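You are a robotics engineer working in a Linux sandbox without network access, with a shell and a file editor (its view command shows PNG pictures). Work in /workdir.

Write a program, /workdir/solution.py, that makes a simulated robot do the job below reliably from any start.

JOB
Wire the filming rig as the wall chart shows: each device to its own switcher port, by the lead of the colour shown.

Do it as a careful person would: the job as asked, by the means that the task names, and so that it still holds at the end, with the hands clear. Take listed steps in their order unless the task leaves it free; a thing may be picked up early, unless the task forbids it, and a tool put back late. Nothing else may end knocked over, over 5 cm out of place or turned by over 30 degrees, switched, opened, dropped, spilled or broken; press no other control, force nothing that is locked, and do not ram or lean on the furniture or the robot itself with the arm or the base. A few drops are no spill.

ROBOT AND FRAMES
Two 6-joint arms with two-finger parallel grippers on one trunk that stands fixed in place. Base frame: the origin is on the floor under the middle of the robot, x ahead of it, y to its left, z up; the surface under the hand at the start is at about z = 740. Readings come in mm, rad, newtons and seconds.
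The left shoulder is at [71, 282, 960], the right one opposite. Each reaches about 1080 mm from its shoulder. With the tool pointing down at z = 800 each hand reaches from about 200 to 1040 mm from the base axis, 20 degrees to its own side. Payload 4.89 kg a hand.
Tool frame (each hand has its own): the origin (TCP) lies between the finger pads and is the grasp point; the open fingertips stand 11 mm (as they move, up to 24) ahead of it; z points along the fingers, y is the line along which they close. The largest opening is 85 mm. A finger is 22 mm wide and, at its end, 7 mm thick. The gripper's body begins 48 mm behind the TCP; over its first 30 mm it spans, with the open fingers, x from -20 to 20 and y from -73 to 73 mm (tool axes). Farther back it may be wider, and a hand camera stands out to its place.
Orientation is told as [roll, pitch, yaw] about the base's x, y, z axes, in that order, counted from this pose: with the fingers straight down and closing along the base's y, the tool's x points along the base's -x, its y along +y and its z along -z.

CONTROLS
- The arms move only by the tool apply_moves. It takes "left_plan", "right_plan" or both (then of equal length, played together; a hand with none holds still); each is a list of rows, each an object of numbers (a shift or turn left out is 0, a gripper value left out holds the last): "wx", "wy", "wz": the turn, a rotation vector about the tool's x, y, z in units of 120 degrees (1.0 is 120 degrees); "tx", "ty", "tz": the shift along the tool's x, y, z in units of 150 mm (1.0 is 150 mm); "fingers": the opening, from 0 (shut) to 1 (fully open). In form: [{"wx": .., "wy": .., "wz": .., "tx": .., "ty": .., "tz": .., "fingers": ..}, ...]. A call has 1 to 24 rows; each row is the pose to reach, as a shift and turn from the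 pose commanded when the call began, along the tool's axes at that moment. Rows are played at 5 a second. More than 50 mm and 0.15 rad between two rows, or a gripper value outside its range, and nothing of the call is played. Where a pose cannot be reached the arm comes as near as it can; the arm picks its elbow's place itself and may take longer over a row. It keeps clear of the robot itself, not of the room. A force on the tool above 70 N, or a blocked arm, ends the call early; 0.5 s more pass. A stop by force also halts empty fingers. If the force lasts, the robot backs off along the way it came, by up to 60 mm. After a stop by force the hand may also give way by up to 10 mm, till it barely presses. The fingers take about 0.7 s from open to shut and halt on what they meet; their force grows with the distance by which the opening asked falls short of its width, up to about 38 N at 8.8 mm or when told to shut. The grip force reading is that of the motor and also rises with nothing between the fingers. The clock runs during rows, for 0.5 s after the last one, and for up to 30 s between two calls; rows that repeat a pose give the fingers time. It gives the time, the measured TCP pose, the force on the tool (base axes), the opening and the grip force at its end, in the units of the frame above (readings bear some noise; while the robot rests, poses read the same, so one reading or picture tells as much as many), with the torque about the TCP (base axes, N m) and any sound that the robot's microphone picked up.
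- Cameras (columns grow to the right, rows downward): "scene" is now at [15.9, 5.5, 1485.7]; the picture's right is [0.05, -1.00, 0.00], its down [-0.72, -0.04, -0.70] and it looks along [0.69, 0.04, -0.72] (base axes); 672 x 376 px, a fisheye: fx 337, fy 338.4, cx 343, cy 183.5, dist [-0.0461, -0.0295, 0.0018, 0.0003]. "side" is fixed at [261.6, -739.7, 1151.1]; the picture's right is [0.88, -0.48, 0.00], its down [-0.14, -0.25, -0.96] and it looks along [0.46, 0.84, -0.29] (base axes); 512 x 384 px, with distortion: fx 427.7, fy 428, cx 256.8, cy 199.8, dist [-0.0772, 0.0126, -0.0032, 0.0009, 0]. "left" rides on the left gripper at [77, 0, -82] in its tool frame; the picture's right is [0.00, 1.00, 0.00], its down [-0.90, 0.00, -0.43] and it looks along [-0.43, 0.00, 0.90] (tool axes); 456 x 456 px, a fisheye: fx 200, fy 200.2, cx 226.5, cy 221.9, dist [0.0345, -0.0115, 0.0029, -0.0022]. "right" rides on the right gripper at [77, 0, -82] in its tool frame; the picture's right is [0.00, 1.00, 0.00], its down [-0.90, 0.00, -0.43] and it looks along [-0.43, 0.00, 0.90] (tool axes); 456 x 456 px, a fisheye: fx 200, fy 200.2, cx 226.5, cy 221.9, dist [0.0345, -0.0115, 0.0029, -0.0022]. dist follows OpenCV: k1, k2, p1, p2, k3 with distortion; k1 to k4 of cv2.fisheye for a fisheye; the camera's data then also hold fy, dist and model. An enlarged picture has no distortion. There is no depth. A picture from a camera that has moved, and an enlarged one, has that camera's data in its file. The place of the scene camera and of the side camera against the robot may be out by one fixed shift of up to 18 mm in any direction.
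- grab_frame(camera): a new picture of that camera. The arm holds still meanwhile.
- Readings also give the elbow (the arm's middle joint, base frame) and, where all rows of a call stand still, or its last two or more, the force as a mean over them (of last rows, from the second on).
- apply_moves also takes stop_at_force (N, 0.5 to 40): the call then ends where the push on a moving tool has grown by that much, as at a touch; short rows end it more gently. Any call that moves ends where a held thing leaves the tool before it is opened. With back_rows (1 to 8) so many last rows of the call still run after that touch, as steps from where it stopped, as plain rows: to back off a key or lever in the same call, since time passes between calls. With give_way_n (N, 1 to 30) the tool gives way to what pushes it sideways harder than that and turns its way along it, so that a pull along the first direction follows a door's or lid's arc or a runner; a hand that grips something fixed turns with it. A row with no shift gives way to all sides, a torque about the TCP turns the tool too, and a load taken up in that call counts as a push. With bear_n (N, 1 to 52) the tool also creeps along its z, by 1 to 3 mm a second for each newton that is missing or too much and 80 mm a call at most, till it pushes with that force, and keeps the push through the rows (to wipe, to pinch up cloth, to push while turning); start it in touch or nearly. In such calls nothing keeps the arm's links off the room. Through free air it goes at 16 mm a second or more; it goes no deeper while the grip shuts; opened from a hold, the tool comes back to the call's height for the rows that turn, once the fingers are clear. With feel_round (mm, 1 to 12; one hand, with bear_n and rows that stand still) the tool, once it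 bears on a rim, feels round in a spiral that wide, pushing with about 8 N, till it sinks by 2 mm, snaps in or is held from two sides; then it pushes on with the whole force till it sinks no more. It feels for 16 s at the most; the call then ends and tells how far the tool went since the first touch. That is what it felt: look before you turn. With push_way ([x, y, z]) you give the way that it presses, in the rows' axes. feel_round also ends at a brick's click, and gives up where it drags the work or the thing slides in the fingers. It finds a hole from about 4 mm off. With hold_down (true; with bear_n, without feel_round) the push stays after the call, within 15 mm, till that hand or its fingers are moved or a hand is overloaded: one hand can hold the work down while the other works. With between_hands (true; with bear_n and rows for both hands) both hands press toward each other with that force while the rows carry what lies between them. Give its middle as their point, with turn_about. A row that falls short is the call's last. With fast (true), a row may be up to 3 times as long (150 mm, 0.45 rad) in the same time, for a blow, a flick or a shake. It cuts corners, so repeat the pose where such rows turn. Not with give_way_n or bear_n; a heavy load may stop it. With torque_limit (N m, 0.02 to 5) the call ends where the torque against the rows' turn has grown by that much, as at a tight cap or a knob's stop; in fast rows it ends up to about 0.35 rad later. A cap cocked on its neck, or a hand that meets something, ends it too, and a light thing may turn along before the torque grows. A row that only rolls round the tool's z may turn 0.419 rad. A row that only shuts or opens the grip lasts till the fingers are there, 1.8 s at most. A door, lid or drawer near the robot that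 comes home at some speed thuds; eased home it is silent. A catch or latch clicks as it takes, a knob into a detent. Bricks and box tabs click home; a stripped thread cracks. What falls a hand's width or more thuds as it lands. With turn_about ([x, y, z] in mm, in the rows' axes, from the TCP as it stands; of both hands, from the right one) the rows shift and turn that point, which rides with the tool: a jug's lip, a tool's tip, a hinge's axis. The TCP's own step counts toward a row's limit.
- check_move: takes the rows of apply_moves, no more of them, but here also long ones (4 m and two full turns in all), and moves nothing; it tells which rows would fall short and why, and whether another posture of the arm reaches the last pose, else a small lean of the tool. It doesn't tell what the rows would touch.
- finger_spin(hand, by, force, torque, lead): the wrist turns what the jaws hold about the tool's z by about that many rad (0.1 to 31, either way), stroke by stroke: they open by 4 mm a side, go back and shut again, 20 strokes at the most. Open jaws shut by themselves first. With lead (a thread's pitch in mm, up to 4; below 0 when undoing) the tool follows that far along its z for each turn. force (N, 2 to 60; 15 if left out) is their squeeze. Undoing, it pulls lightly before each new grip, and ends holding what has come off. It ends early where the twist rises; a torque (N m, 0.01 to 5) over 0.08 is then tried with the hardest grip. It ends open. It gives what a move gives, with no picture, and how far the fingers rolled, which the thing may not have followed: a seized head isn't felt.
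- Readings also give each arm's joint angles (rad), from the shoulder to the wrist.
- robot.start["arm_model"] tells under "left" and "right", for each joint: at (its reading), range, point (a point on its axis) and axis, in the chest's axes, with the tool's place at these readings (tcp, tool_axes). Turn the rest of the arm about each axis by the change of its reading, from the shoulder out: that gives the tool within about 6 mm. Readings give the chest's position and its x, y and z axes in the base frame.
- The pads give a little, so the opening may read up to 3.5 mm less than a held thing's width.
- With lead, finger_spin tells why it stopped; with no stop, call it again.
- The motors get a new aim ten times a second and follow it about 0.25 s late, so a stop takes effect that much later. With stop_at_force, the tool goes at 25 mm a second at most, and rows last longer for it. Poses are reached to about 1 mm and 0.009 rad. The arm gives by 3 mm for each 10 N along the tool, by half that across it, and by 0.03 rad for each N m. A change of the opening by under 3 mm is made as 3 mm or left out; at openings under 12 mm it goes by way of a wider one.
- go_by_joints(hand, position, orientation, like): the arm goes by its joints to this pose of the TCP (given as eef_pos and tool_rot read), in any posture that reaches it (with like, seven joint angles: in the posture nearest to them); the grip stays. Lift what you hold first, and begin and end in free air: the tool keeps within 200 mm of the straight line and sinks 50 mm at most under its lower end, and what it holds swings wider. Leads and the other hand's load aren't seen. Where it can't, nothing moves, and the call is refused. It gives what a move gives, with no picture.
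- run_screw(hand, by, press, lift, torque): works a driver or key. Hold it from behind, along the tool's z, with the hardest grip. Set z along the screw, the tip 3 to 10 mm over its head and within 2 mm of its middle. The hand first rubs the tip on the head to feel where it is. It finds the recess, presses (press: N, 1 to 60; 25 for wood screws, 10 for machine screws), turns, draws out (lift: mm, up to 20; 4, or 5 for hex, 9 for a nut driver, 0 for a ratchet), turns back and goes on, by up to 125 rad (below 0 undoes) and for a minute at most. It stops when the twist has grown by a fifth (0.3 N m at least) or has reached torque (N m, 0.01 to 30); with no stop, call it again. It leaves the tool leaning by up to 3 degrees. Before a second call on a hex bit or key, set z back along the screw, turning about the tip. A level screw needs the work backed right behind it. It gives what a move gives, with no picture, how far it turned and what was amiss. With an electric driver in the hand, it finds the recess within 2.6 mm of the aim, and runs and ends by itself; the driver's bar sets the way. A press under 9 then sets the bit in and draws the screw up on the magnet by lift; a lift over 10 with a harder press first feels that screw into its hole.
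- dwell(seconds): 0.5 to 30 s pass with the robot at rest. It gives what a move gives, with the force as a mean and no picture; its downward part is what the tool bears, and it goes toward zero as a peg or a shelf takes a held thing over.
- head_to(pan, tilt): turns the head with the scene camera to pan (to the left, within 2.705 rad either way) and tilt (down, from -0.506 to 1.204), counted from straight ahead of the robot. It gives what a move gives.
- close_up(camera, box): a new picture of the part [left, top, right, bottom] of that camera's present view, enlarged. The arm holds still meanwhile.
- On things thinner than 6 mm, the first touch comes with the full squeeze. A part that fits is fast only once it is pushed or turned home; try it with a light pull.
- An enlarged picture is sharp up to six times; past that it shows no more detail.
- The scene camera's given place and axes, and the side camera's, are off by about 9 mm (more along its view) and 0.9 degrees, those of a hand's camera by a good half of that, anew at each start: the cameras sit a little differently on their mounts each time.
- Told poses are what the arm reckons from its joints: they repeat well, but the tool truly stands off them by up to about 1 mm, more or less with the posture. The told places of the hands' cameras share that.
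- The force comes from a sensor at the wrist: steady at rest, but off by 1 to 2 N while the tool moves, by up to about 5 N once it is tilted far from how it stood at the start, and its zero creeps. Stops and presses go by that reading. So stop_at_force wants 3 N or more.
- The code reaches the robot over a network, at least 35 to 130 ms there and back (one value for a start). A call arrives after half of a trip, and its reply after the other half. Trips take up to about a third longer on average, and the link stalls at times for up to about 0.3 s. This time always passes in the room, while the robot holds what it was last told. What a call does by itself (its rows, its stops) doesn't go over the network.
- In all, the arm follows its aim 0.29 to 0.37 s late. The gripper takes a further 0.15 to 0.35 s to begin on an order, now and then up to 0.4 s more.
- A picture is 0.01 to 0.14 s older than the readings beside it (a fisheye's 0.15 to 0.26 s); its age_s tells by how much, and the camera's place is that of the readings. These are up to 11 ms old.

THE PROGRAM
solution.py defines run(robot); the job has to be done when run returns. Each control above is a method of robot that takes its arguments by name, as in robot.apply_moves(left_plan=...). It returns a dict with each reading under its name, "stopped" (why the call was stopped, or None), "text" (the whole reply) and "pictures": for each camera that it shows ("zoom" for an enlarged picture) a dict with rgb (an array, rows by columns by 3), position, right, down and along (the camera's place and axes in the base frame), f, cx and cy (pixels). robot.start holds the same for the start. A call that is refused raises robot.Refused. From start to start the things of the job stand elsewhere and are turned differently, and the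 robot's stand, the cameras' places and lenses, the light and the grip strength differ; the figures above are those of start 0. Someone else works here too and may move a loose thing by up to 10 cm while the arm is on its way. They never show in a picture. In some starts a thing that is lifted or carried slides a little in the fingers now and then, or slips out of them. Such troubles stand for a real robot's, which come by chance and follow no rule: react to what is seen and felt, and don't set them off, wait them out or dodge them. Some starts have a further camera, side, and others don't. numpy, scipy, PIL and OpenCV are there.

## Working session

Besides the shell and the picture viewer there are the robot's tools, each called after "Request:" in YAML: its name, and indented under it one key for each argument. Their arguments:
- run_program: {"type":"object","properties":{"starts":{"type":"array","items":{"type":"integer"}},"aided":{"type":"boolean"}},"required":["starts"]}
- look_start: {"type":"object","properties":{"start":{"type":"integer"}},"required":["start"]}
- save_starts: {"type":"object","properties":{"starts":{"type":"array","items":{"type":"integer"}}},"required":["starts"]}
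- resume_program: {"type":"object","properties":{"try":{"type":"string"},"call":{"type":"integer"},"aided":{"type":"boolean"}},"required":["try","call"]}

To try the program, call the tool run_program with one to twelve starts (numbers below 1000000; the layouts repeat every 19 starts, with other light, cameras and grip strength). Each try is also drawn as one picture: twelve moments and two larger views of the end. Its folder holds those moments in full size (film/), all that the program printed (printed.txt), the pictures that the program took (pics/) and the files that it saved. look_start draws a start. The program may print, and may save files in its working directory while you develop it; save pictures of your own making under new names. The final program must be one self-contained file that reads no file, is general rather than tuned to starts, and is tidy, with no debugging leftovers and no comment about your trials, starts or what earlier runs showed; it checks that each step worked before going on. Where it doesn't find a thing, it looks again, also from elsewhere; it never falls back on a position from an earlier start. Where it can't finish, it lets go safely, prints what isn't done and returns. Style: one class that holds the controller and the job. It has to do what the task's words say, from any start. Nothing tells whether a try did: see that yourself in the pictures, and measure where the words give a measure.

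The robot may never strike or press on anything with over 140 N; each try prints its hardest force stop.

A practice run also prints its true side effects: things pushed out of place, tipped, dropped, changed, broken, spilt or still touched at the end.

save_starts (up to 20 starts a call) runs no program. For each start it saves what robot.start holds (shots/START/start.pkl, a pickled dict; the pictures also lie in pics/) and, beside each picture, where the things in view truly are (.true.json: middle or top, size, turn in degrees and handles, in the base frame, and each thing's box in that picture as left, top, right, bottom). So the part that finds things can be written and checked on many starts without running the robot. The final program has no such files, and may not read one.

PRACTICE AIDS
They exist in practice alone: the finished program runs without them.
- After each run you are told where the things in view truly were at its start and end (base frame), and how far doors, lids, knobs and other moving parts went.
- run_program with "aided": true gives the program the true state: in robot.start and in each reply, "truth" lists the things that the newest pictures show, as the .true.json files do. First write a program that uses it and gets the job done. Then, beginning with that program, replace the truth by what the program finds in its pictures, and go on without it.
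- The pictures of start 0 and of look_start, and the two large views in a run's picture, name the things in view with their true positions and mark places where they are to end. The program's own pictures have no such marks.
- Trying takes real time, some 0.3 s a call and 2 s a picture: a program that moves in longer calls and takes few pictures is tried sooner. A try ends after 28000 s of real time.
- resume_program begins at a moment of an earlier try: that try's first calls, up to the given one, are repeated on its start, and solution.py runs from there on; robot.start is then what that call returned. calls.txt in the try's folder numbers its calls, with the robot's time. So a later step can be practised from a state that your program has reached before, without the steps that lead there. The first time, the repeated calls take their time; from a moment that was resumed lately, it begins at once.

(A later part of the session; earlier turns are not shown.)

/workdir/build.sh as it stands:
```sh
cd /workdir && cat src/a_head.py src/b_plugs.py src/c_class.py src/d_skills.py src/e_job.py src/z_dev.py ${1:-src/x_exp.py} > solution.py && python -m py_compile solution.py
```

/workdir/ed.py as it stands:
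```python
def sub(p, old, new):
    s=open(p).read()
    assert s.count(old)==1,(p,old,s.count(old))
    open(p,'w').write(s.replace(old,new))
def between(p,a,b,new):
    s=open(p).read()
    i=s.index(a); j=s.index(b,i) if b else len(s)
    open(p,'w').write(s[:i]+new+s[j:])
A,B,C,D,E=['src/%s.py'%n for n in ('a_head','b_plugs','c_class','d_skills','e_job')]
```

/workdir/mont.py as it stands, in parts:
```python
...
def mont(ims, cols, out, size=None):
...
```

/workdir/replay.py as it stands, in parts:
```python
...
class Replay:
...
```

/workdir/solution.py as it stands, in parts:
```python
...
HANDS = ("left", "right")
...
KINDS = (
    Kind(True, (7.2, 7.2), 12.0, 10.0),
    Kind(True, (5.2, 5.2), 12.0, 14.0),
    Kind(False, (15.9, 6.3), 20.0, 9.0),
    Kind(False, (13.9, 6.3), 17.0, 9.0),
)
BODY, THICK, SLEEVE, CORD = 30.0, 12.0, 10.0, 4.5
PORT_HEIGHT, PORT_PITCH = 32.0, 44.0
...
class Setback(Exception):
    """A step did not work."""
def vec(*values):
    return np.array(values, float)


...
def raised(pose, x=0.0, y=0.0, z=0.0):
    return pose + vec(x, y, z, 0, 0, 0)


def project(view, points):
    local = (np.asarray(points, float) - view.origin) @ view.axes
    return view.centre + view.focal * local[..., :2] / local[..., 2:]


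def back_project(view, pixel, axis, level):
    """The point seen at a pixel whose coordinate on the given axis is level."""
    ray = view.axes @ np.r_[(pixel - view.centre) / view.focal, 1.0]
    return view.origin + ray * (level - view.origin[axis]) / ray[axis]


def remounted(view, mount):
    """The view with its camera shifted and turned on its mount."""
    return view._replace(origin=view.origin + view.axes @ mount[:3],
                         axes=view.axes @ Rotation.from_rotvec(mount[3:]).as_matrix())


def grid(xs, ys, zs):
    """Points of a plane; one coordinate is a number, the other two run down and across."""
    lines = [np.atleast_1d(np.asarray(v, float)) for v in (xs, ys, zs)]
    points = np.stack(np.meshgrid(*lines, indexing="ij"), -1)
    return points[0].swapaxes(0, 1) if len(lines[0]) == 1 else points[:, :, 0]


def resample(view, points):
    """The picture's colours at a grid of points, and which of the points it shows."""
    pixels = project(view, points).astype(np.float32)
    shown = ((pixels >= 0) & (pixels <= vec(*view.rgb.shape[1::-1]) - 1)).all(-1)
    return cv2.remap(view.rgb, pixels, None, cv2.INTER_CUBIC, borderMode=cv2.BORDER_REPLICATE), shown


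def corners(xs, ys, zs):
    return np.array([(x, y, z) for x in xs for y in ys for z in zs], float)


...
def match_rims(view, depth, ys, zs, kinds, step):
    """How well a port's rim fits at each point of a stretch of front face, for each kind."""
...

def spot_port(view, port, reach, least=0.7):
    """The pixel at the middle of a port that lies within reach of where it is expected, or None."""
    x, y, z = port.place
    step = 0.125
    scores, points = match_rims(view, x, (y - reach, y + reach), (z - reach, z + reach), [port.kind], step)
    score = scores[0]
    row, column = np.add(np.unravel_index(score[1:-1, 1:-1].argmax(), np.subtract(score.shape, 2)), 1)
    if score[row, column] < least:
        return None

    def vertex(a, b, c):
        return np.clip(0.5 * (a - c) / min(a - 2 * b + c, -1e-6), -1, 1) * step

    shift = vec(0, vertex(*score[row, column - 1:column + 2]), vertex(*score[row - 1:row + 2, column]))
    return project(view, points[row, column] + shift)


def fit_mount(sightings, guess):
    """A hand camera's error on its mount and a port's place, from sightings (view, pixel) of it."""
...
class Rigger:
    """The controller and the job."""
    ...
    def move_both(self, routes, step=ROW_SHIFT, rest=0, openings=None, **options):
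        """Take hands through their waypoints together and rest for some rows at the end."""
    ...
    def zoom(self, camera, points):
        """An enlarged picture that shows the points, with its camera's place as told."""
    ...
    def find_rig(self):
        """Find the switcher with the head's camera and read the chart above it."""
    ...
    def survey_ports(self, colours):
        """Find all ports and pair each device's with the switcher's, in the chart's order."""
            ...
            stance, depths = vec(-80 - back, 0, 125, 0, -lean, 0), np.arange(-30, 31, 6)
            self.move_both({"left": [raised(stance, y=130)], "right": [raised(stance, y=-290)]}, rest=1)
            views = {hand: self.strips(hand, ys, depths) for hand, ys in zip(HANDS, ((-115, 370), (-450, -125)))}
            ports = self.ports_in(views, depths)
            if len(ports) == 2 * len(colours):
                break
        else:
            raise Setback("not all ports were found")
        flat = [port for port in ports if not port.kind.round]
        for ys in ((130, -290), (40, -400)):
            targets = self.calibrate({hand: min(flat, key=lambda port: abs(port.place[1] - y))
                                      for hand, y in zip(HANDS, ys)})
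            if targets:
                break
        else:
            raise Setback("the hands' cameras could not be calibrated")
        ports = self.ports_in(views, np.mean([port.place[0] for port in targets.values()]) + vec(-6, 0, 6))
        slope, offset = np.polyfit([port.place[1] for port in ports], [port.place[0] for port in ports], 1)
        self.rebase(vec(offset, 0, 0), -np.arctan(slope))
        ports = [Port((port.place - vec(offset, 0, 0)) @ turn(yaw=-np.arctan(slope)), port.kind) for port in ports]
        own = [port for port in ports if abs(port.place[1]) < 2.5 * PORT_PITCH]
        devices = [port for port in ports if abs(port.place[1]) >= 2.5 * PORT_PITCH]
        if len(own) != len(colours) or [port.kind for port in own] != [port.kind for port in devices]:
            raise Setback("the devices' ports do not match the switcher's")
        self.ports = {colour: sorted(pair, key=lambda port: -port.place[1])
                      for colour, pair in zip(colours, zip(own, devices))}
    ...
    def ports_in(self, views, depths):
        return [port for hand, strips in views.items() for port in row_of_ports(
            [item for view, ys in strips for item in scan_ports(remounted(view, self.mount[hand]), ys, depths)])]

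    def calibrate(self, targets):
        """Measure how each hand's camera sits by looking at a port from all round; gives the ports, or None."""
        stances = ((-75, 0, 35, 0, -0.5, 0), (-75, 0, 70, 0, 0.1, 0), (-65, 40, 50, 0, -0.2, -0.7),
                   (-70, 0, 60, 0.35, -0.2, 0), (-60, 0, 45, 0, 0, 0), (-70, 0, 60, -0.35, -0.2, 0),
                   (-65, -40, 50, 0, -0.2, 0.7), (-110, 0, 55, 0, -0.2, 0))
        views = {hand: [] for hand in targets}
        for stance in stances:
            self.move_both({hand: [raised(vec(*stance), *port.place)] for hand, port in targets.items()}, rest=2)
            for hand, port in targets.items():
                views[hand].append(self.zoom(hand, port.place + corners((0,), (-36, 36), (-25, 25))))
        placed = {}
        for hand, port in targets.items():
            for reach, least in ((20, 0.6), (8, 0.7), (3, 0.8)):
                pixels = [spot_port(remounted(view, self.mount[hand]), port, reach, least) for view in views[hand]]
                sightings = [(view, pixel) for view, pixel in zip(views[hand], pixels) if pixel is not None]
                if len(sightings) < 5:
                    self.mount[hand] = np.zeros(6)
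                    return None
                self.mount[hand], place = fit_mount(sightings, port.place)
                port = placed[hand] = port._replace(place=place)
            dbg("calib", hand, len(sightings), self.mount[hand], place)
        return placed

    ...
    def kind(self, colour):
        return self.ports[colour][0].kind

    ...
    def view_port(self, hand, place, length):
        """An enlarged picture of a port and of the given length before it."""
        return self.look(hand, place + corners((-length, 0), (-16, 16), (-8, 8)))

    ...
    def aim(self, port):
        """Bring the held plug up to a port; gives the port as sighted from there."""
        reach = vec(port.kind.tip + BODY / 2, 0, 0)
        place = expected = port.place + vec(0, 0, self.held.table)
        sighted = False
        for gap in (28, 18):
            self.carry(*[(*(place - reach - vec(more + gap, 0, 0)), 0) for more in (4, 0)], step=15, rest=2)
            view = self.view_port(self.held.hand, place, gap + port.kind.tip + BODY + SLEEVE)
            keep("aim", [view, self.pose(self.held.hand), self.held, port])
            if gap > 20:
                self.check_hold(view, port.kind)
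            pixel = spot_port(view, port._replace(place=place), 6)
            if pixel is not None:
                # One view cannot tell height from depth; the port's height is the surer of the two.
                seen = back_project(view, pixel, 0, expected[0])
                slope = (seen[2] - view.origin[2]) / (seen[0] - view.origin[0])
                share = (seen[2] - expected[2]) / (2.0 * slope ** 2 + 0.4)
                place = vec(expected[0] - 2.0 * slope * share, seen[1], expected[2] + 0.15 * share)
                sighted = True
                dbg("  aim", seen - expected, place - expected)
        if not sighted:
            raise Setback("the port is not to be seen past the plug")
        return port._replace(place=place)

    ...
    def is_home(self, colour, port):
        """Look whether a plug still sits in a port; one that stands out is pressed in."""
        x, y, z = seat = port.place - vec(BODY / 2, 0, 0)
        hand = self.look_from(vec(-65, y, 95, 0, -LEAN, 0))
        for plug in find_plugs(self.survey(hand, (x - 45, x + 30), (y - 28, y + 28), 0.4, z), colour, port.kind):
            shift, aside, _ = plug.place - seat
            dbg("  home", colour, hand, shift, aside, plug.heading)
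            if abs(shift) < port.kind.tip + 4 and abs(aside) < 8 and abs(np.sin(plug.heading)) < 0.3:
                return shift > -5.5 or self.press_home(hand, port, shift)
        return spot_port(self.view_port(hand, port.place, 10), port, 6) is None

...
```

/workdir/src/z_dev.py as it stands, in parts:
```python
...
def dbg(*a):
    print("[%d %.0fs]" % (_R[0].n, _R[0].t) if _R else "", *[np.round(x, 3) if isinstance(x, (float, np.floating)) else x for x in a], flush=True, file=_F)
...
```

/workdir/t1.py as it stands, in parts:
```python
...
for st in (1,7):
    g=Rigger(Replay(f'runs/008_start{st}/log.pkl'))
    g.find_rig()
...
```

View /workdir/runs/015_start50/film.png

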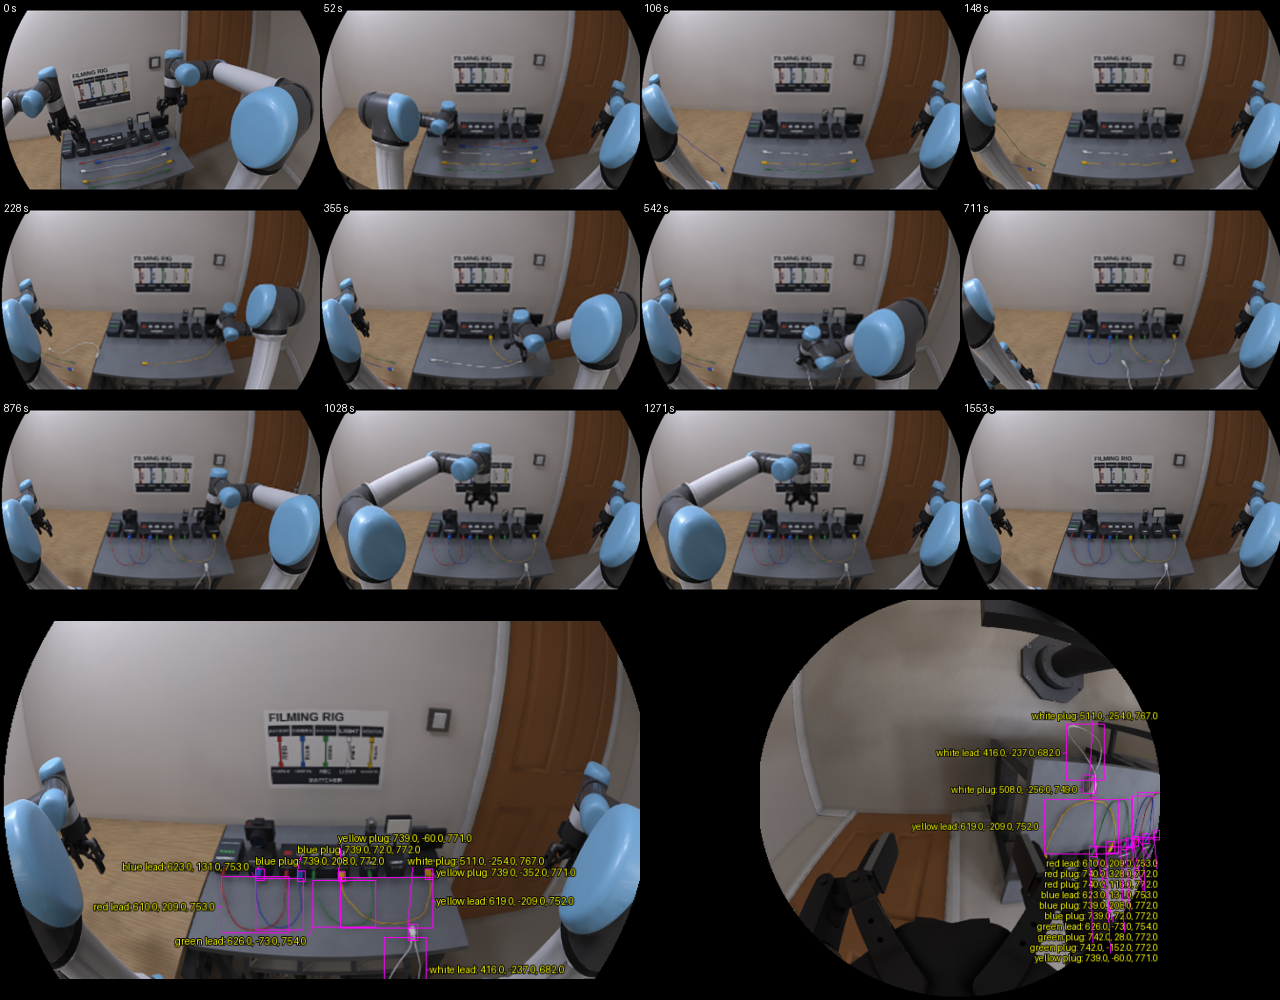

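```bash
cd /workdir && cat replay.py; cat exp.py | head -40; cat mont.py; sed -n 1,70p runs/015_start41/calls.txt | cut -c1-150 | awk 'NR>14' | head -60; grep -n -B3 -A22 "did not go home" runs/015_start54/dbg.txt | cut -c1-170 | head -10
```

```text
import pickle, numpy as np
def load(p):
    f=open(p,'rb'); L=[]
    while True:
        try: L.append(pickle.load(f))
        except EOFError: return L
class Replay:
    class Refused(Exception): pass
    def __init__(s,p):
        s.L=load(p); s.start=s.L[0][2]; s.i=0
    def __getattr__(s,name):
        def call(**kw):
            s.i+=1
            n,k,r=s.L[s.i]
            assert n==name,(s.i,n,name)
            return r
        return call
def run(robot):
    print(os.getcwd(), os.path.exists('/workdir/base.py'))
    b=B(robot)
    print(robot.start.get('truth'))
    b.move(right=([540,-450,1050],rot([0,0,0])))
    R=rot([0,-0.5,0])
    for i,y in enumerate([370,270,180,100,20,-85,-165,-270]):
        if i==5:
            b.move(left=([600,400,1000],rot([0,0,0])))
        h='left' if i<5 else 'right'
        b.move(**{h:([740,y,860],R)}); b.move(**{h:([760,y,810],R)})
        b.snap(f'w{i}',h); b.zoomat(f'z{i}',h,[815,y,772],half=60)
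    b.move(right=([640,-300,900],rot([0,0,0])))
    for n,(x,y) in dict(yellow=(689,-225),white=(747,-325),green=(546,-185),red=(743,-149),blue=(754,-88)).items():
        b.move(right=([x,y,810],rot([0,0,0])))
        b.zoomat('p_'+n,'right',[x,y,746],half=45)
        b.move(right=([x,y-40,800],rot([0,0,np.pi/2]))) if n in('green',) else None
        if n=='green': b.zoomat('q_'+n,'right',[x,y,746],half=45)
import sys, cv2, numpy as np
def mont(ims, cols, out, size=None):
    if size: ims=[cv2.resize(i,size,interpolation=cv2.INTER_AREA if i.shape[1]>size[0] else cv2.INTER_CUBIC) for i in ims]
    h=max(i.shape[0] for i in ims); w=max(i.shape[1] for i in ims)
    rows=(len(ims)+cols-1)//cols
    M=np.zeros((rows*h,cols*w,3),np.uint8)
    for k,i in enumerate(ims):
        if i.ndim==2: i=cv2.cvtColor(i,cv2.COLOR_GRAY2BGR)
        M[k//cols*h:k//cols*h+i.shape[0],k%cols*w:k%cols*w+i.shape[1]]=i
    cv2.imwrite(out,M)
if __name__=='__main__':
    mont([cv2.imread(f) for f in sys.argv[3:]],int(sys.argv[2]),sys.argv[1])
15 12.8 s close_up
16 12.9 s close_up
17 13.0 s close_up
18 16.4 s apply_moves
19 16.5 s close_up
20 16.5 s close_up
21 18.7 s apply_moves
22 18.7 s close_up
23 18.8 s close_up
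24 21.1 s apply_moves
25 21.1 s close_up
26 21.2 s close_up
27 23.5 s apply_moves
28 23.6 s close_up
29 23.6 s close_up
30 25.4 s apply_moves
31 25.4 s close_up
32 25.5 s close_up
33 27.2 s apply_moves
34 27.2 s close_up
35 27.3 s close_up
36 29.6 s apply_moves
37 29.7 s close_up
38 29.8 s close_up
39 31.9 s apply_moves
40 31.9 s close_up
41 31.9 s close_up
42 35.0 s apply_moves
43 35.1 s close_up
44 35.1 s close_up
45 37.3 s apply_moves
46 37.3 s close_up
47 37.4 s close_up
48 39.7 s apply_moves
49 39.7 s close_up
50 39.8 s close_up
51 42.1 s apply_moves
52 42.2 s close_up
53 42.2 s close_up
54 44.0 s apply_moves
55 44.0 s close_up
56 44.1 s close_up
57 45.8 s apply_moves
58 45.8 s close_up
59 45.9 s close_up
60 48.2 s apply_moves
61 48.3 s close_up
62 48.3 s close_up
63 50.6 s apply_moves
64 50.7 s close_up
65 50.8 s close_up
66 55.9 s apply_moves
67 58.6 s apply_moves
68 58.7 s close_up
69 58.8 s close_up
70 58.9 s close_up
65-[271 376s]   push [10.788 -0.718  0.899] [-0.398 -0.203  0.1  ] [ 0.003 -0.148 -0.004] False
66-[272 378s]   push [15.788 -0.797  1.099] [-0.497 -0.304  0.2  ] [-0.005 -0.148  0.006] False
67-[273 379s]   eased [15.689 -0.877  0.899] [-0.498 -0.204  0.   ]
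68:[274 380s] SETBACK a plug did not go home
69-[290 398s]   take yellow right [-163.341 -383.875    6.   ] -16.598 1 5 True short 2.212 [-0.502  0.296  6.   ]
70-[292 401s]   grip 20.0 [-5.125  0.    19.888] [-5.966  0.    19.992] 0.212 [ 0.002 -0.2    1.1  ]
71-[295 405s]   gauge 0.8 2.5 5.447
72-[295 405s]   aim [-0.     0.943  0.206] [0.225 0.943 0.031]
73-[297 406s]   aim [-0.     0.748 -0.168] [-0.185  0.748 -0.026]
74-[300 410s]   at [-3.366 -0.114 -0.155] [-0.501  0.096  0.8  ]
```

```bash
cd /workdir && cat > caltest.py <<'E'
import sys, importlib.util, numpy as np, cv2
from replay import *
from mont import mont
import solution as S
S.dbg=lambda *a: print(*[np.round(x,3) if isinstance(x,(float,np.floating)) else x for x in a])
p=sys.argv[1]
R=Replay(p+'/log.pkl'); g=S.Rigger(R)
ims=[]
orig=S.spot_port
def spot(view,port,reach,least=0.7):
    r=orig(view,port,reach,least)
    x,y,z=port.place
    pts=S.grid(x,np.arange(y+30,y-30,-0.4),np.arange(z+24,z-24,-0.4))
    rgb,_=S.resample(view,pts); im=np.ascontiguousarray(rgb[...,::-1]); im=cv2.convertScaleAbs(im,alpha=1.8)
    if r is not None:
        q=S.back_project(view,r,0,x); cv2.circle(im,(int((y+30-q[1])/0.4),int((z+24-q[2])/0.4)),3,(0,0,255),1)
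    cv2.putText(im,"%d"%reach,(2,12),0,0.4,(0,255,255))
    ims.append(im); return r
S.spot_port=spot
oc=g.calibrate
def cal(t):
    print('targets',t); return oc(t)
g.calibrate=cal
of=S.fit_mount
def fm(s,guess):
    m,pl=of(s,guess)
    print('  fit',len(s),m,pl,np.round([np.linalg.norm(S.project(S.remounted(v,m),pl)-px)/v.focal*np.linalg.norm(pl-v.origin) for v,px in s],2))
    return m,pl
S.fit_mount=fm
g.survey_ports(g.find_rig())
print(g.ports)
mont(ims,8,'v/cal.png')
E
python caltest.py runs/015_start41 2>&1 | cut -c1-420; sed -n 44,68p runs/015_start54/dbg.txt | cut -c1-150
```

```text
targets {'left': Port(place=array([ -2.761, 179.757,  32.   ]), kind=Kind(round=False, rim=(15.9, 6.3), width=20.0, tip=9.0)), 'right': Port(place=array([  14.823, -259.455,   32.   ]), kind=Kind(round=False, rim=(15.9, 6.3), width=20.0, tip=9.0))}
  fit 8 [ 5.057  0.943 -6.087  0.02   0.011  0.012] [ -6.295 185.385  31.563] [0.17 0.4  0.02 0.19 0.48 0.42 0.27 0.13]
  fit 8 [ 5.05   0.938 -6.133  0.02   0.011  0.012] [ -6.278 185.395  31.556] [0.17 0.4  0.02 0.19 0.48 0.42 0.27 0.13]
  fit 8 [ 5.05   0.937 -6.134  0.02   0.011  0.012] [ -6.279 185.395  31.555] [0.17 0.4  0.02 0.19 0.48 0.42 0.27 0.13]
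calib left 8 [ 5.05   0.937 -6.134  0.02   0.011  0.012] [ -6.279 185.395  31.555]
  fit 7 [-3.148 -6.793  9.91  -0.    -0.    -0.004] [   2.33  -265.887   31.613] [0.58 0.32 0.12 0.52 0.2  0.26 0.23]
  fit 8 [ 1.771 -6.755 10.276 -0.    -0.02   0.012] [   1.949 -265.914   31.847] [0.51 0.57 0.3  0.42 0.2  0.2  0.16 0.55]
targets {'left': Port(place=array([-2.61 , 42.905, 32.   ]), kind=Kind(round=False, rim=(15.9, 6.3), width=20.0, tip=9.0)), 'right': Port(place=array([  14.228, -381.222,   32.   ]), kind=Kind(round=False, rim=(13.9, 6.3), width=17.0, tip=9.0))}
  fit 8 [ 3.811  0.631 -0.892  0.009  0.014  0.004] [-4.172 49.417 32.592] [0.32 0.22 0.13 0.13 0.19 0.24 0.03 0.12]
  fit 8 [ 3.851  0.622 -0.835  0.009  0.013  0.004] [-4.182 49.424 32.572] [0.34 0.21 0.13 0.13 0.2  0.25 0.03 0.12]
  fit 8 [ 3.85   0.622 -0.834  0.009  0.013  0.004] [-4.182 49.424 32.573] [0.34 0.21 0.13 0.13 0.2  0.25 0.03 0.12]
calib left 8 [ 3.85   0.622 -0.834  0.009  0.013  0.004] [-4.182 49.424 32.573]
  fit 7 [ 0.219 -5.788 11.846 -0.002 -0.014  0.004] [   4.695 -376.884   32.417] [0.15 0.23 0.08 0.05 0.09 0.15 2.79]
  fit 8 [ 5.071 -2.569 10.341 -0.001 -0.042  0.006] [   5.947 -375.856   35.439] [0.74 1.58 0.51 0.2  0.58 0.2  0.46 0.01]
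  fit 8 [ 4.899 -2.536 10.369 -0.001 -0.041  0.006] [   5.976 -375.829   35.464] [0.77 1.57 0.52 0.19 0.6  0.19 0.51 0.01]
calib right 8 [ 4.899 -2.536 10.369 -0.001 -0.041  0.006] [   5.976 -375.829   35.464]
{'red': [Port(place=array([  5.822, 311.049,  32.   ]), kind=Kind(round=True, rim=(7.2, 7.2), width=12.0, tip=10.0)), Port(place=array([-1.22 , 94.181, 32.   ]), kind=Kind(round=True, rim=(7.2, 7.2), width=12.0, tip=10.0))], 'blue': [Port(place=array([  1.729, 186.605,  32.   ]), kind=Kind(round=False, rim=(15.9, 6.3), width=20.0, tip=9.0)), Port(place=array([-2.624, 50.999, 32.   ]), kind=Kind(round=False, rim=(15.9
[241 335s]   at [-3.363 -0.546  0.092] [-0.199 -0.102  0.9  ]
[242 336s]   push [ 6.25   0.065 -0.005] [-0.101  0.099  0.1  ] [-0.002 -0.147  0.001] False
[243 338s]   push [11.052 -0.095 -0.205] [-0.398 -0.203 -0.2  ] [-0.002 -0.147  0.001] False
[244 339s]   push [14.909 -0.063 -0.394] [-5.196 -0.543  0.1  ] [-0.002 -0.15   0.001] False
[245 341s]   push [15.841 -0.117 -0.243] [-16.696  -0.539   3.9  ] [ 0.005 -0.136  0.001] False
[246 342s]   eased [15.821 -0.169 -0.353] [-1.597 -0.413  0.   ]
[250 347s]   at [-4.268 -0.044 -0.508] [ 0.202 -0.198  1.   ]
[251 349s]   push [ 5.723  0.069 -0.671] [-0.9   -0.007 -0.1  ] [-0.007 -0.156  0.003] False
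[252 350s]   push [11.15   0.184 -0.105] [-0.597 -0.305 -0.1  ] [ 0.002 -0.147  0.001] False
[253 352s]   push [13.615  0.181 -0.229] [-8.298 -0.269  1.   ] [ 0.002 -0.14  -0.006] False
[254 353s]   push [13.639  0.093 -0.243] [-23.99   -1.299   4.   ] [ 0.002 -0.136 -0.003] False
[255 354s]   push [14.817 -0.082 -1.529] [-34.586  -1.787   3.4  ] [-0.003 -0.14   0.001] False
[256 356s]   push [15.837  0.263 -2.443] [-47.28   -2.592   4.8  ] [-0.002 -0.136  0.006] False
[257 357s]   eased [15.515  0.328 -0.946] [-2.002  0.283 -1.4  ]
[261 362s]   at [-3.844  0.389  0.199] [-0.294 -0.702  0.7  ]
[262 364s]   push [ 5.455  0.466 -0.701] [-0.007  0.8    0.1  ] [-0.002 -0.148  0.003] False
[263 366s]   push [10.555  0.607 -0.401] [-0.104  0.499  0.2  ] [ 0.004 -0.148 -0.002] False
[264 367s]   push [15.355  0.647 -0.001] [-0.304  0.497  0.2  ] [ 0.004 -0.148 -0.002] False
[265 368s]   eased [15.354  0.571 -0.101] [0.196 0.502 0.   ]
[269 373s]   at [-3.313 -0.855  0.799] [-0.2   -0.002  0.6  ]
[270 375s]   push [ 6.087 -0.657  0.499] [-0.198 -0.202  0.2  ] [ 0.003 -0.148 -0.004] False
[271 376s]   push [10.788 -0.718  0.899] [-0.398 -0.203  0.1  ] [ 0.003 -0.148 -0.004] False
[272 378s]   push [15.788 -0.797  1.099] [-0.497 -0.304  0.2  ] [-0.005 -0.148  0.006] False
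[273 379s]   eased [15.689 -0.877  0.899] [-0.498 -0.204  0.   ]
[274 380s] SETBACK a plug did not go home
```

View /workdir/v/cal.png

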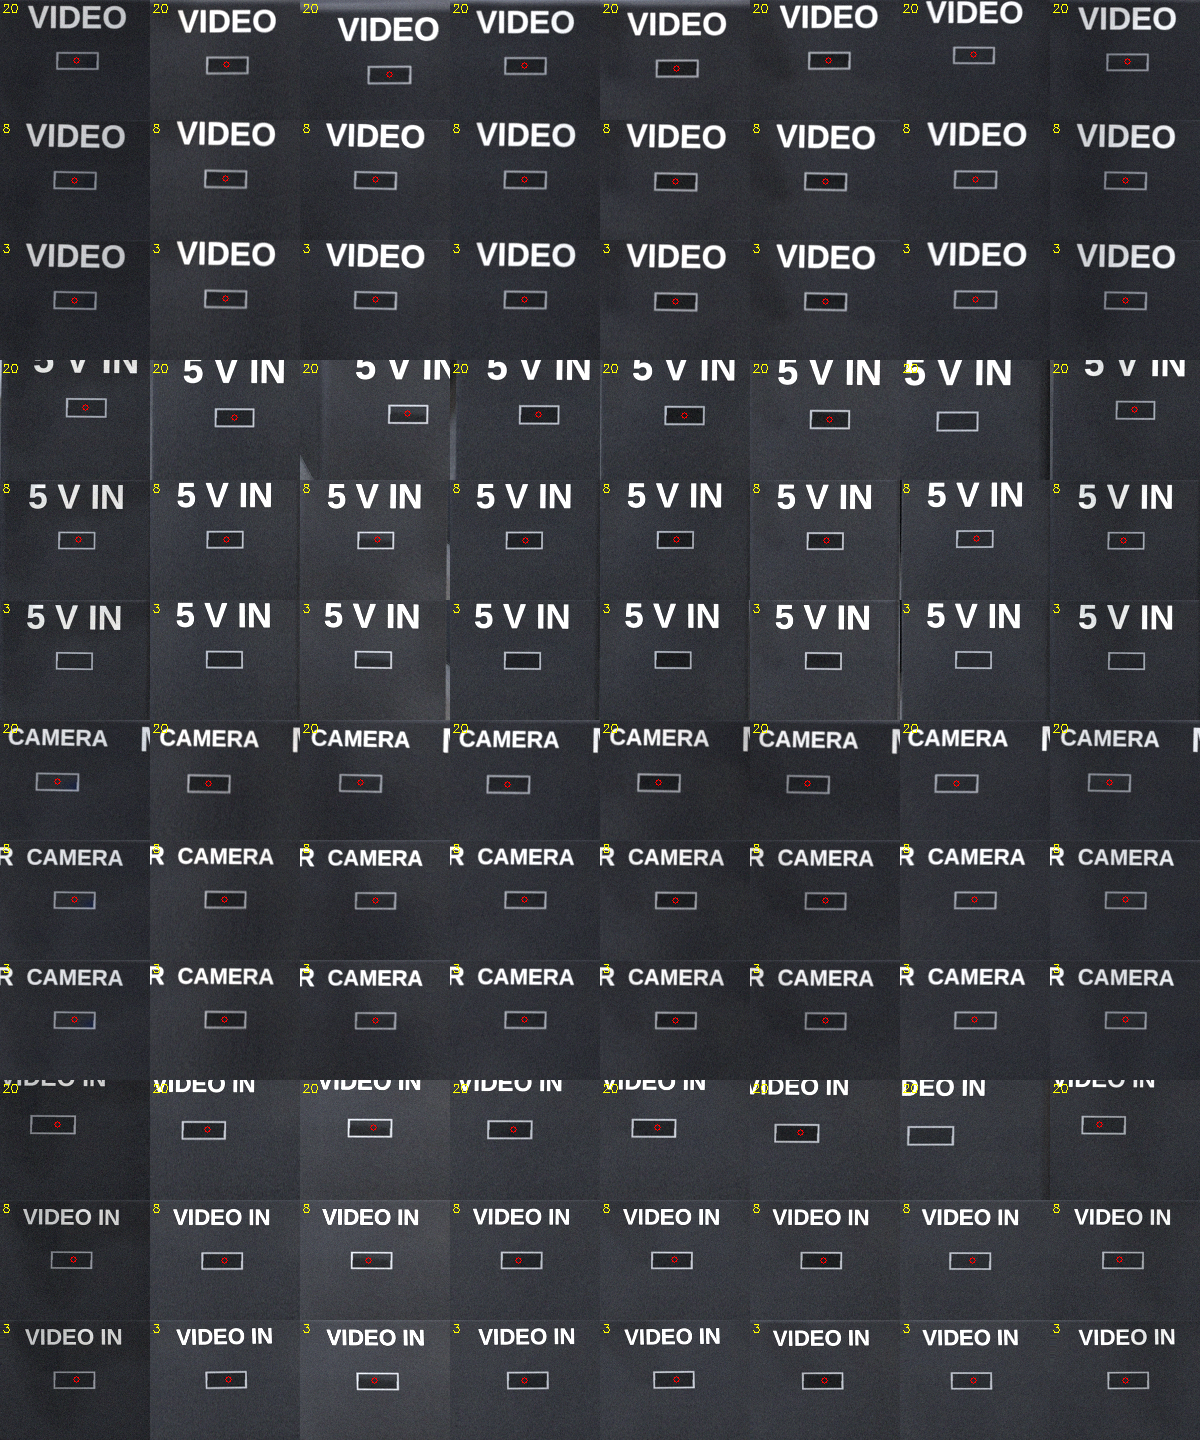

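```bash
cd /workdir && sed -n 30,44p runs/015_start54/dbg.txt | cut -c1-150; ls -d runs/01[1-5]*/log.pkl | wc -l; grep -h calib runs/01[1-5]*/dbg.txt | awk '{print $NF}' | tr -d ']' | sort -n | tr '\n' ' '
```

```text
[221 307s]   push [ 1.576 -0.295  0.481] [-14.994  -0.824   5.5  ] [ 0.002 -0.143  0.001] False
[222 309s]   push [ 2.879 -0.226  0.864] [-26.889  -1.423   6.8  ] [ 0.    -0.138  0.   ] False
[223 310s]   push [ 4.501 -0.122 -0.05 ] [-37.492  -1.111   5.9  ] [ 0.    -0.134 -0.003] False
[224 312s]   push [ 8.576 -0.293 -0.819] [-37.583  -2.212   2.   ] [-0.    -0.143 -0.004] False
[225 313s]   push [13.014 -0.132 -1.112] [-38.786  -1.822   1.7  ] [ 0.    -0.145  0.003] False
[226 314s]   push [15.87   0.002 -1.301] [-43.891  -1.264   3.5  ] [ 0.    -0.148  0.006] False
[227 316s]   eased [15.704 -0.053 -1.572] [-2.202  0.282 -5.5  ]
[231 321s]   at [-3.786 -0.211  0.388] [-0.502  0.196  1.1  ]
[232 323s]   push [ 5.587 -0.267 -0.179] [ 0.604 -0.495 -0.2  ] [-0.002 -0.154 -0.006] False
[233 324s]   push [10.615 -0.272 -0.012] [-0.201  0.098 -0.5  ] [-0.001 -0.145  0.003] False
[234 326s]   push [10.54  -0.205  0.057] [-16.594  -0.838   2.2  ] [-0.002 -0.136 -0.001] False
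[235 327s]   push [10.785 -0.374 -0.052] [-32.081  -2.366   4.9  ] [ 0.009 -0.133  0.003] False
[236 328s]   push [15.674  0.058 -3.019] [-29.492  -1.145  -0.4  ] [-0.002 -0.143  0.005] False
[237 330s]   eased [15.408 -0.092 -3.493] [-1.993 -0.817 -5.4  ]
[241 335s]   at [-3.363 -0.546  0.092] [-0.199 -0.102  0.9  ]
13
      30.732 30.754 30.833 31.121 31.162 31.284 31.402 31.408 31.457 31.534 31.555 31.586 31.629 31.655 31.687 31.722 31.724 31.744 31.762 31.763 31.788 31.797 31.801 31.818 31.894 31.896 31.927 31.951 31.962 31.972 32.054 32.085 32.103 32.117 32.133 32.155 32.168 32.195 32.239 32.264 32.273 32.328 32.381 32.423 32.436 32.436 32.437 32.456 32.573 32.618 32.623 32.627 32.687 32.724 32.728 32.731 32.752 32.764 32.786 32.796 32.797 32.819 32.865 32.888 32.897 32.904 33.112 33.132 33.182 33.422 33.612 33.741 35.464 
```

```bash
cd /workdir && sed -n 1,3p runs/015_start54/dbg.txt | cut -c1-150; sed -n 19,30p runs/015_start54/dbg.txt | cut -c1-150;  ls -d runs/*/log.pkl; python - <<'E'
import glob,re
# the first push of each insertion that snapped: peak load
for f in sorted(glob.glob('runs/015*/dbg.txt')):
    t=open(f).read()
    out=[];n=0
    for l in t.splitlines():
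        if '  at [' in l: n+=1
        if 'snap' in l and '>' in l: out.append(n); n=0
    print(f,out)
E
```

```text
[41 34s] calib left 8 [ 0.908 -0.771  3.106  0.006  0.005  0.006] [ -6.107 181.201  32.865]
[41 34s] calib right 8 [-1.425 -1.571 -1.795 -0.001  0.003 -0.003] [  -3.915 -269.169   30.754]
[41 34s] RIG [852.989 -23.617 740.   ] -0.008
[166 220s]   grip 20.0 [-5.667 -0.    19.988] [-5.966  0.    19.992] 1.212 [-0.499 -0.104  0.7  ]
[186 248s] bench {}
[186 248s] WIRE yellow
[197 262s]   take yellow left [-139.925  455.282    6.   ] -92.31 1 5 True short 2.912 [-0.49  -1.204  6.7  ]
[199 265s]   grip 20.0 [-5.661 -0.    20.388] [-5.966  0.    19.992] 0.912 [ 0.202 -0.198 -0.1  ]
[209 288s]   take yellow right [-199.818   61.186    6.   ] -90.252 1 5 True short 2.212 [-0.583 -2.105  5.8  ]
[211 291s]   grip 20.0 [-6.984  0.    19.888] [-5.966  0.    19.992] 0.212 [ 0.711 -1.294  0.7  ]
[215 300s]   gauge -1.8 -3.5 5.008
[215 300s]   aim [-0.     0.867  0.104] [0.114 0.867 0.016]
[217 302s]   aim [-0.     0.849  0.381] [0.397 0.849 0.045]
[220 306s]   at [-3.386 -0.305  0.089] [-0.397 -0.303  1.1  ]
[221 307s]   push [ 1.576 -0.295  0.481] [-14.994  -0.824   5.5  ] [ 0.002 -0.143  0.001] False
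runs/008_start1/log.pkl
runs/008_start7/log.pkl
runs/009_start1/log.pkl
runs/009_start13/log.pkl
runs/009_start15/log.pkl
runs/009_start4/log.pkl
runs/009_start7/log.pkl
runs/009_start9/log.pkl
runs/010_start1/log.pkl
runs/010_start13/log.pkl
runs/010_start15/log.pkl
runs/010_start2/log.pkl
runs/010_start7/log.pkl
runs/010_start9/log.pkl
runs/013_start40/log.pkl
runs/015_start41/log.pkl
runs/015_start43/log.pkl
runs/015_start44/log.pkl
runs/015_start45/log.pkl
runs/015_start46/log.pkl
runs/015_start47/log.pkl
runs/015_start48/log.pkl
runs/015_start50/log.pkl
runs/015_start51/log.pkl
runs/015_start52/log.pkl
runs/015_start53/log.pkl
runs/015_start54/log.pkl
runs/015_start41/dbg.txt [6, 2, 19, 1, 1, 1, 1]
runs/015_start43/dbg.txt [1, 1, 1, 1, 1, 1, 1, 1, 1, 1]
runs/015_start44/dbg.txt [1, 1, 1, 1, 1, 1, 1, 1, 1, 1]
runs/015_start45/dbg.txt [1, 1, 1, 1, 1, 1, 1, 1, 1, 1]
runs/015_start46/dbg.txt [1, 1, 1, 1, 1, 1, 1, 1, 1, 1]
runs/015_start47/dbg.txt [1, 1, 1, 2, 1, 1, 1, 1, 1, 1]
runs/015_start48/dbg.txt [1, 1, 1, 1, 1, 1, 1, 1, 1, 1]
runs/015_start50/dbg.txt [1, 1, 1, 1, 1, 1, 1, 1]
runs/015_start51/dbg.txt [1, 1, 1, 1, 1, 1, 1, 1, 1, 1]
runs/015_start52/dbg.txt [1, 1, 1, 1, 1, 1, 1, 1, 1, 1]
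runs/015_start53/dbg.txt [1, 1, 1, 1, 1, 1, 1, 1, 1, 1]
runs/015_start54/dbg.txt [7, 1, 1, 1, 1, 1, 1, 1, 1, 1]
```

```bash
cd /workdir && python - <<'E'
from ed import *
sub(A,'''def spot_port(view, port, reach, least=0.7):
    """The pixel at the middle of a port that lies within reach of where it is expected, or None."""
    x, y, z = port.place
    step = 0.125
    scores, points = match_rims(view, x, (y - reach, y + reach), (z - reach, z + reach), [port.kind], step)
    score = scores[0]
''','''def spot_port(view, place, kinds, reach, least=0.7):
    """The pixel at the middle of a port of one of some kinds that lies within reach of a place, or None."""
    x, y, z = place
    step = 0.125
    scores, points = match_rims(view, x, (y - reach, y + reach), (z - reach, z + reach), kinds, step)
    score = max(scores, key=np.max)
''')
sub(A,'''BODY, THICK, SLEEVE''','''FLAT_KINDS = [kind for kind in KINDS if not kind.round]
BODY, THICK, SLEEVE''')
sub(D,"spot_port(view, port._replace(place=place), 6)","spot_port(view, place, [port.kind], 6)")
sub(D,"spot_port(self.view_port(hand, port.place, 10), port, 6)","spot_port(self.view_port(hand, port.place, 10), port.place, [port.kind], 6)")
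between(C,"        flat = [port for port in ports if not port.kind.round]","        slope, offset = np.polyfit",'''        flat = [port.place for port in ports if not port.kind.round]
        for ys in ((130, -290), (40, -400), (-40, -90)):
            targets = self.calibrate({hand: min(flat, key=lambda place: abs(place[1] - y))
                                      for hand, y in zip(HANDS, ys)})
            if targets:
                break
        else:
            raise Setback("the hands' cameras could not be calibrated")
        ports = self.ports_in(views, np.mean([place[0] for place in targets.values()]) + vec(-6, 0, 6))
''')
sub(C,"((130, -290), (40, -400), (-40, -90))","((130, -290), (40, -400), (130, -400))")
between(C,"    def calibrate(self, targets):",None,'''    def calibrate(self, targets):
        """Measure how each hand's camera sits by looking at a flat port from all round; gives their places, or None."""
        stances = ((-75, 0, 35, 0, -0.5, 0), (-75, 0, 70, 0, 0.1, 0), (-65, 40, 50, 0, -0.2, -0.7),
                   (-70, 0, 60, 0.35, -0.2, 0), (-60, 0, 45, 0, 0, 0), (-70, 0, 60, -0.35, -0.2, 0),
                   (-65, -40, 50, 0, -0.2, 0.7), (-110, 0, 55, 0, -0.2, 0))
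        views = {hand: [] for hand in targets}
        for stance in stances:
            self.move_both({hand: [raised(vec(*stance), *place)] for hand, place in targets.items()}, rest=2)
            for hand, place in targets.items():
                views[hand].append(self.zoom(hand, place + corners((0,), (-40, 40), (-25, 25))))
        fits = {hand: fit_camera(views[hand], place) for hand, place in targets.items()}
        dbg("calib", fits)
        if None in fits.values():
            return None
        self.mount.update({hand: mount for hand, (mount, _) in fits.items()})
        return {hand: place for hand, (_, place) in fits.items()}
''')
open(A,'a').write('''

def fit_camera(views, place):
    """A hand camera's error on its mount and a flat port's place from views of it, or None if they disagree."""
    mount = np.zeros(6)
    for reach, least in ((24, 0.55), (12, 0.65), (6, 0.7), (3, 0.8)):
        pixels = [spot_port(remounted(view, mount), place, FLAT_KINDS, reach, least) for view in views]
        sightings = [(view, pixel) for view, pixel in zip(views, pixels) if pixel is not None]
        if len(sightings) < 5:
            return None
        mount, place = fit_mount(sightings, place)
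    errors = [back_project(remounted(view, mount), pixel, 0, place[0]) - place for view, pixel in sightings]
    dbg("  fit", len(sightings), mount, place, np.linalg.norm(errors, axis=1))
    return (mount, place) if np.sum(np.linalg.norm(errors, axis=1) < 1) >= len(views) - 1 else None
''')
E
sh build.sh; cat > caltest.py <<'E'
import sys, glob, numpy as np, cv2, time
from replay import *
import solution as S
S.dbg=lambda *a: a[0]=='  fit' and print(*[np.round(x,3) if isinstance(x,(float,np.floating)) else x for x in a])
for p in sys.argv[1:]:
    R=Replay(p+'/log.pkl'); g=S.Rigger(R); print(p); t=time.time()
    try:
        g.survey_ports(g.find_rig())
        print('  ',g.origin,round(g.heading[1,0],4),np.round(sorted([q.place[1] for v in g.ports.values() for q in v]),1),np.round(max(abs(q.place[0]) for v in g.ports.values() for q in v),1),round(time.time()-t))
    except Exception as e: print('  ERR',repr(e))
E
python caltest.py runs/015_start4[1-8] runs/015_start5* runs/013_start40 2>&1 | cut -c1-200
```

```text
runs/015_start41
  fit 8 [ 5.05   0.937 -6.134  0.02   0.011  0.012] [ -6.279 185.394  31.555] [0.184 0.527 0.015 0.215 0.557 0.476 0.312 0.16 ]
  fit 8 [-3.154 -6.878 10.211 -0.001  0.002 -0.003] [   2.165 -265.449   31.827] [0.64  0.293 0.153 0.372 0.144 0.375 0.34  0.361]
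   [800.222  23.078 740.   ] -0.0015 [-374.4 -264.9 -173.4  -75.3  -33.7    8.3   51.1   94.7  188.   314.7] 7.4 5
runs/015_start43
  fit 8 [-0.345 -0.05  -3.972 -0.    -0.011 -0.006] [ -0.681 177.356  31.77 ] [0.049 0.533 0.277 0.209 0.217 0.114 0.314 0.146]
  fit 8 [ 5.125  0.244  6.171  0.007 -0.002 -0.008] [   1.957 -272.871   31.972] [0.325 0.257 0.234 0.376 0.12  0.168 0.118 0.118]
   [703.803  79.676 740.   ] 0.0014 [-384.4 -273.7 -184.2  -90.8  -46.3   -2.5   41.4   85.1  176.8  295.2] 0.9 5
runs/015_start44
  fit 8 [-4.858 -0.729 -1.085  0.002 -0.011 -0.004] [ -3.37  172.779  31.896] [0.118 0.215 0.107 0.167 0.034 0.068 0.035 0.09 ]
  fit 8 [-0.207  7.035 -0.562 -0.004  0.001 -0.001] [  -0.873 -277.616   32.423] [0.083 0.187 0.041 0.12  0.072 0.175 0.144 0.113]
   [754.361 -65.097 740.   ] 0.0046 [-386.7 -277.1 -187.   -97.3  -52.3   -8.    36.5   80.5  171.9  290. ] 1.2 5
runs/015_start45
  fit 8 [-6.426  3.689 -3.866 -0.007  0.004  0.002] [  8.038 173.807  31.83 ] [0.039 0.074 0.099 0.337 0.164 0.323 0.091 0.283]
  fit 8 [ 0.19  -0.599 -5.086 -0.002  0.005  0.006] [  11.479 -276.051   33.112] [0.068 0.636 0.226 0.17  0.152 0.205 0.076 0.111]
   [704.775 134.026 740.   ] 0.0013 [-385.8 -275.8 -184.8  -89.6  -47.1   -4.1   39.1   82.5  174.3  295.6] 2.7 5
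runs/015_start46
  fit 8 [-6.802 -4.131 -5.109 -0.003 -0.001  0.003] [ -5.408 172.669  32.195] [0.069 0.115 0.194 0.072 0.068 0.105 0.206 0.15 ]
  fit 8 [-2.913  4.932  1.128  0.004 -0.003 -0.003] [  -6.344 -277.845   31.655] [0.292 0.223 0.194 0.154 0.103 0.08  0.195 0.105]
   [853.719  85.428 740.   ] -0.0029 [-387.8 -277.4 -186.6  -93.8  -50.3   -6.8   37.    80.6  172.3  292.9] 0.3 5
runs/015_start47
  fit 8 [-8.037 -0.131  4.027 -0.004 -0.002 -0.008] [ -3.011 171.398  32.897] [0.37  0.158 0.134 0.235 0.154 0.121 0.196 0.176]
  fit 8 [-0.873  0.243  5.667 -0.002 -0.001  0.004] [   3.228 -278.474   32.168] [0.358 0.022 0.202 0.184 0.055 0.037 0.16  0.073]
   [756.138 136.025 740.   ] -0.0037 [-388.8 -278.6 -188.6  -96.9  -52.9   -8.8   35.2   79.2  171.3  291.8] 0.7 5
runs/015_start48
  fit 8 [-3.391  1.703  4.82  -0.    -0.001 -0.01 ] [  2.166 177.45   31.802] [0.183 0.054 0.171 0.028 0.109 0.188 0.261 0.025]
  fit 8 [ 2.298  4.602  1.051  0.005 -0.005 -0.004] [   7.06  -271.42    32.054] [0.159 0.095 0.154 0.064 0.234 0.079 0.117 0.147]
   [754.191  29.103 740.   ] 0.0037 [-381.  -271.4 -180.9  -93.5  -48.8   -4.2   40.9   85.2  176.8  295.7] 1.1 5
runs/015_start50
  fit 8 [-1.48  -1.369  7.122  0.004  0.006 -0.   ] [ -5.098 180.233  32.797] [0.209 0.556 0.177 0.187 0.382 0.127 0.439 0.045]
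  fit 8 [ 1.482 -4.648 -3.354  0.009 -0.    -0.009] [  -4.842 -269.64    31.162] [0.223 0.277 0.034 0.086 0.359 0.174 0.125 0.065]
   [754.284  27.451 740.   ] -0.005 [-380.4 -270.1 -180.2  -87.5  -44.     0.    43.9   88.1  180.9  302.7] 1.6 5
runs/015_start51
  fit 8 [-1.583  3.7   -0.848  0.002 -0.007 -0.002] [  6.19  177.149  32.155] [0.185 0.003 0.196 0.143 0.141 0.115 0.092 0.084]
  fit 8 [-4.269 -3.468 -4.1    0.001  0.     0.013] [   5.465 -271.337   33.611] [0.132 0.49  0.215 0.345 0.277 0.436 0.05  0.172]
   [755.484  30.419 740.   ] 0.0079 [-381.3 -270.7 -178.9  -90.8  -46.9   -3.1   41.    84.8  177.   296.8] 3.5 5
runs/015_start52
  fit 8 [ 0.2    3.94  -5.549  0.001 -0.002 -0.004] [  2.83  179.879  32.786] [0.135 0.358 0.02  0.139 0.142 0.033 0.042 0.116]
  fit 8 [ 0.73   1.763 11.95   0.004 -0.001  0.003] [   7.75  -269.163   32.103] [0.182 0.099 0.079 0.104 0.151 0.095 0.116 0.021]
   [805.907  77.383 740.   ] -0.0023 [-378.9 -269.1 -178.8  -90.6  -45.9   -1.1   43.1   87.3  179.5  298.8] 0.8 5
runs/015_start53
  fit 8 [-4.479 -0.294 -9.12  -0.011  0.003  0.006] [  4.194 176.179  32.437] [0.179 0.076 0.153 0.123 0.29  0.208 0.267 0.18 ]
  fit 8 [ 1.652  1.932  9.267  0.004 -0.012  0.001] [  -1.795 -273.425   33.422] [0.185 0.137 0.127 0.103 0.223 0.053 0.215 0.11 ]
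   [756.392  81.581 740.   ] 0.0035 [-383.7 -273.3 -182.9  -93.2  -49.    -4.8   39.8   83.7  175.8  295.1] 0.9 5
runs/015_start54
  fit 8 [ 0.908 -0.771  3.106  0.006  0.005  0.006] [ -6.107 181.201  32.865] [0.134 0.248 0.111 0.093 0.106 0.155 0.175 0.067]
  fit 8 [-1.425 -1.571 -1.795 -0.001  0.003 -0.003] [  -3.915 -269.169   30.754] [0.302 0.194 0.127 0.042 0.268 0.149 0.03  0.03 ]
   [852.989 -23.617 740.   ] -0.0083 [-379.5 -269.9 -181.3  -82.6  -40.2    3.    46.1   89.8  182.7  306.8] 2.0 5
runs/013_start40
  ERR AssertionError((9, 'apply_moves', 'close_up'))
```

```bash
cd /workdir && grep -l "_state.pkl" *.py src/*.py runs/*/solution.py 2>/dev/null | head -3; ls runs/015_start50/keep | grep state | head; sed -n 200,232p runs/015_start50/calls.txt | tr '\n' ';'; python - <<'E'
import cv2
from mont import mont
import glob
fs=sorted(glob.glob('runs/015_start50/keep/*_map.png'),key=lambda f:int(f.split('/')[-1].split('_')[0]))
print([f.split('/')[-1][:-8] for f in fs][:45])
E
```

```text
1339_state.pkl
152_state.pkl
204_state.pkl
384_state.pkl
440_state.pkl
495_state.pkl
550_state.pkl
568_state.pkl
851_state.pkl
868_state.pkl
200 274.5 s apply_moves;201 275.8 s apply_moves;202 276.9 s apply_moves;203 278.0 s apply_moves;204 279.1 s apply_moves;205 283.8 s apply_moves;206 286.4 s apply_moves;207 286.4 s close_up;208 286.6 s close_up;209 286.7 s close_up;210 286.9 s close_up;211 287.1 s close_up;212 287.2 s close_up;213 290.5 s apply_moves;214 290.5 s close_up;215 292.0 s apply_moves;216 293.8 s apply_moves;217 295.3 s apply_moves;218 299.0 s apply_moves;219 300.1 s apply_moves;220 301.2 s apply_moves;221 302.5 s apply_moves;222 303.6 s apply_moves;223 307.9 s apply_moves;224 313.8 s apply_moves;225 313.9 s close_up;226 315.1 s apply_moves;227 317.1 s apply_moves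;228 318.0 s apply_moves;229 319.3 s apply_moves;230 321.4 s apply_moves;231 322.5 s apply_moves;232 323.6 s apply_moves;['051', '053', '077', '079', '103', '105', '129', '131', '152', '158', '160', '183', '186', '212', '214', '225', '236', '247', '257', '267', '277', '287', '301', '303', '315', '321', '324', '335', '341', '344', '355', '361', '364', '375', '392', '394', '419', '421', '447', '449', '475', '477', '502', '504', '530']
```

```bash
cd /workdir && python - <<'E'
import cv2
from mont import mont
ims=[cv2.imread('runs/015_start50/keep/%s_raw.png'%n) for n in ('212','301','315','321','355')]
ims=[cv2.resize(i,None,fx=380/i.shape[0],fy=380/i.shape[0]) for i in ims]
import numpy as np
top=np.hstack(ims[:2]); bot=np.hstack([ims[2],ims[3]]+[cv2.resize(cv2.imread('runs/015_start50/keep/%s_raw.png'%n),(380,380)) for n in ('214',)])
mont([top,bot],1,'v/m.png')
E
```

```text
(no output)
```

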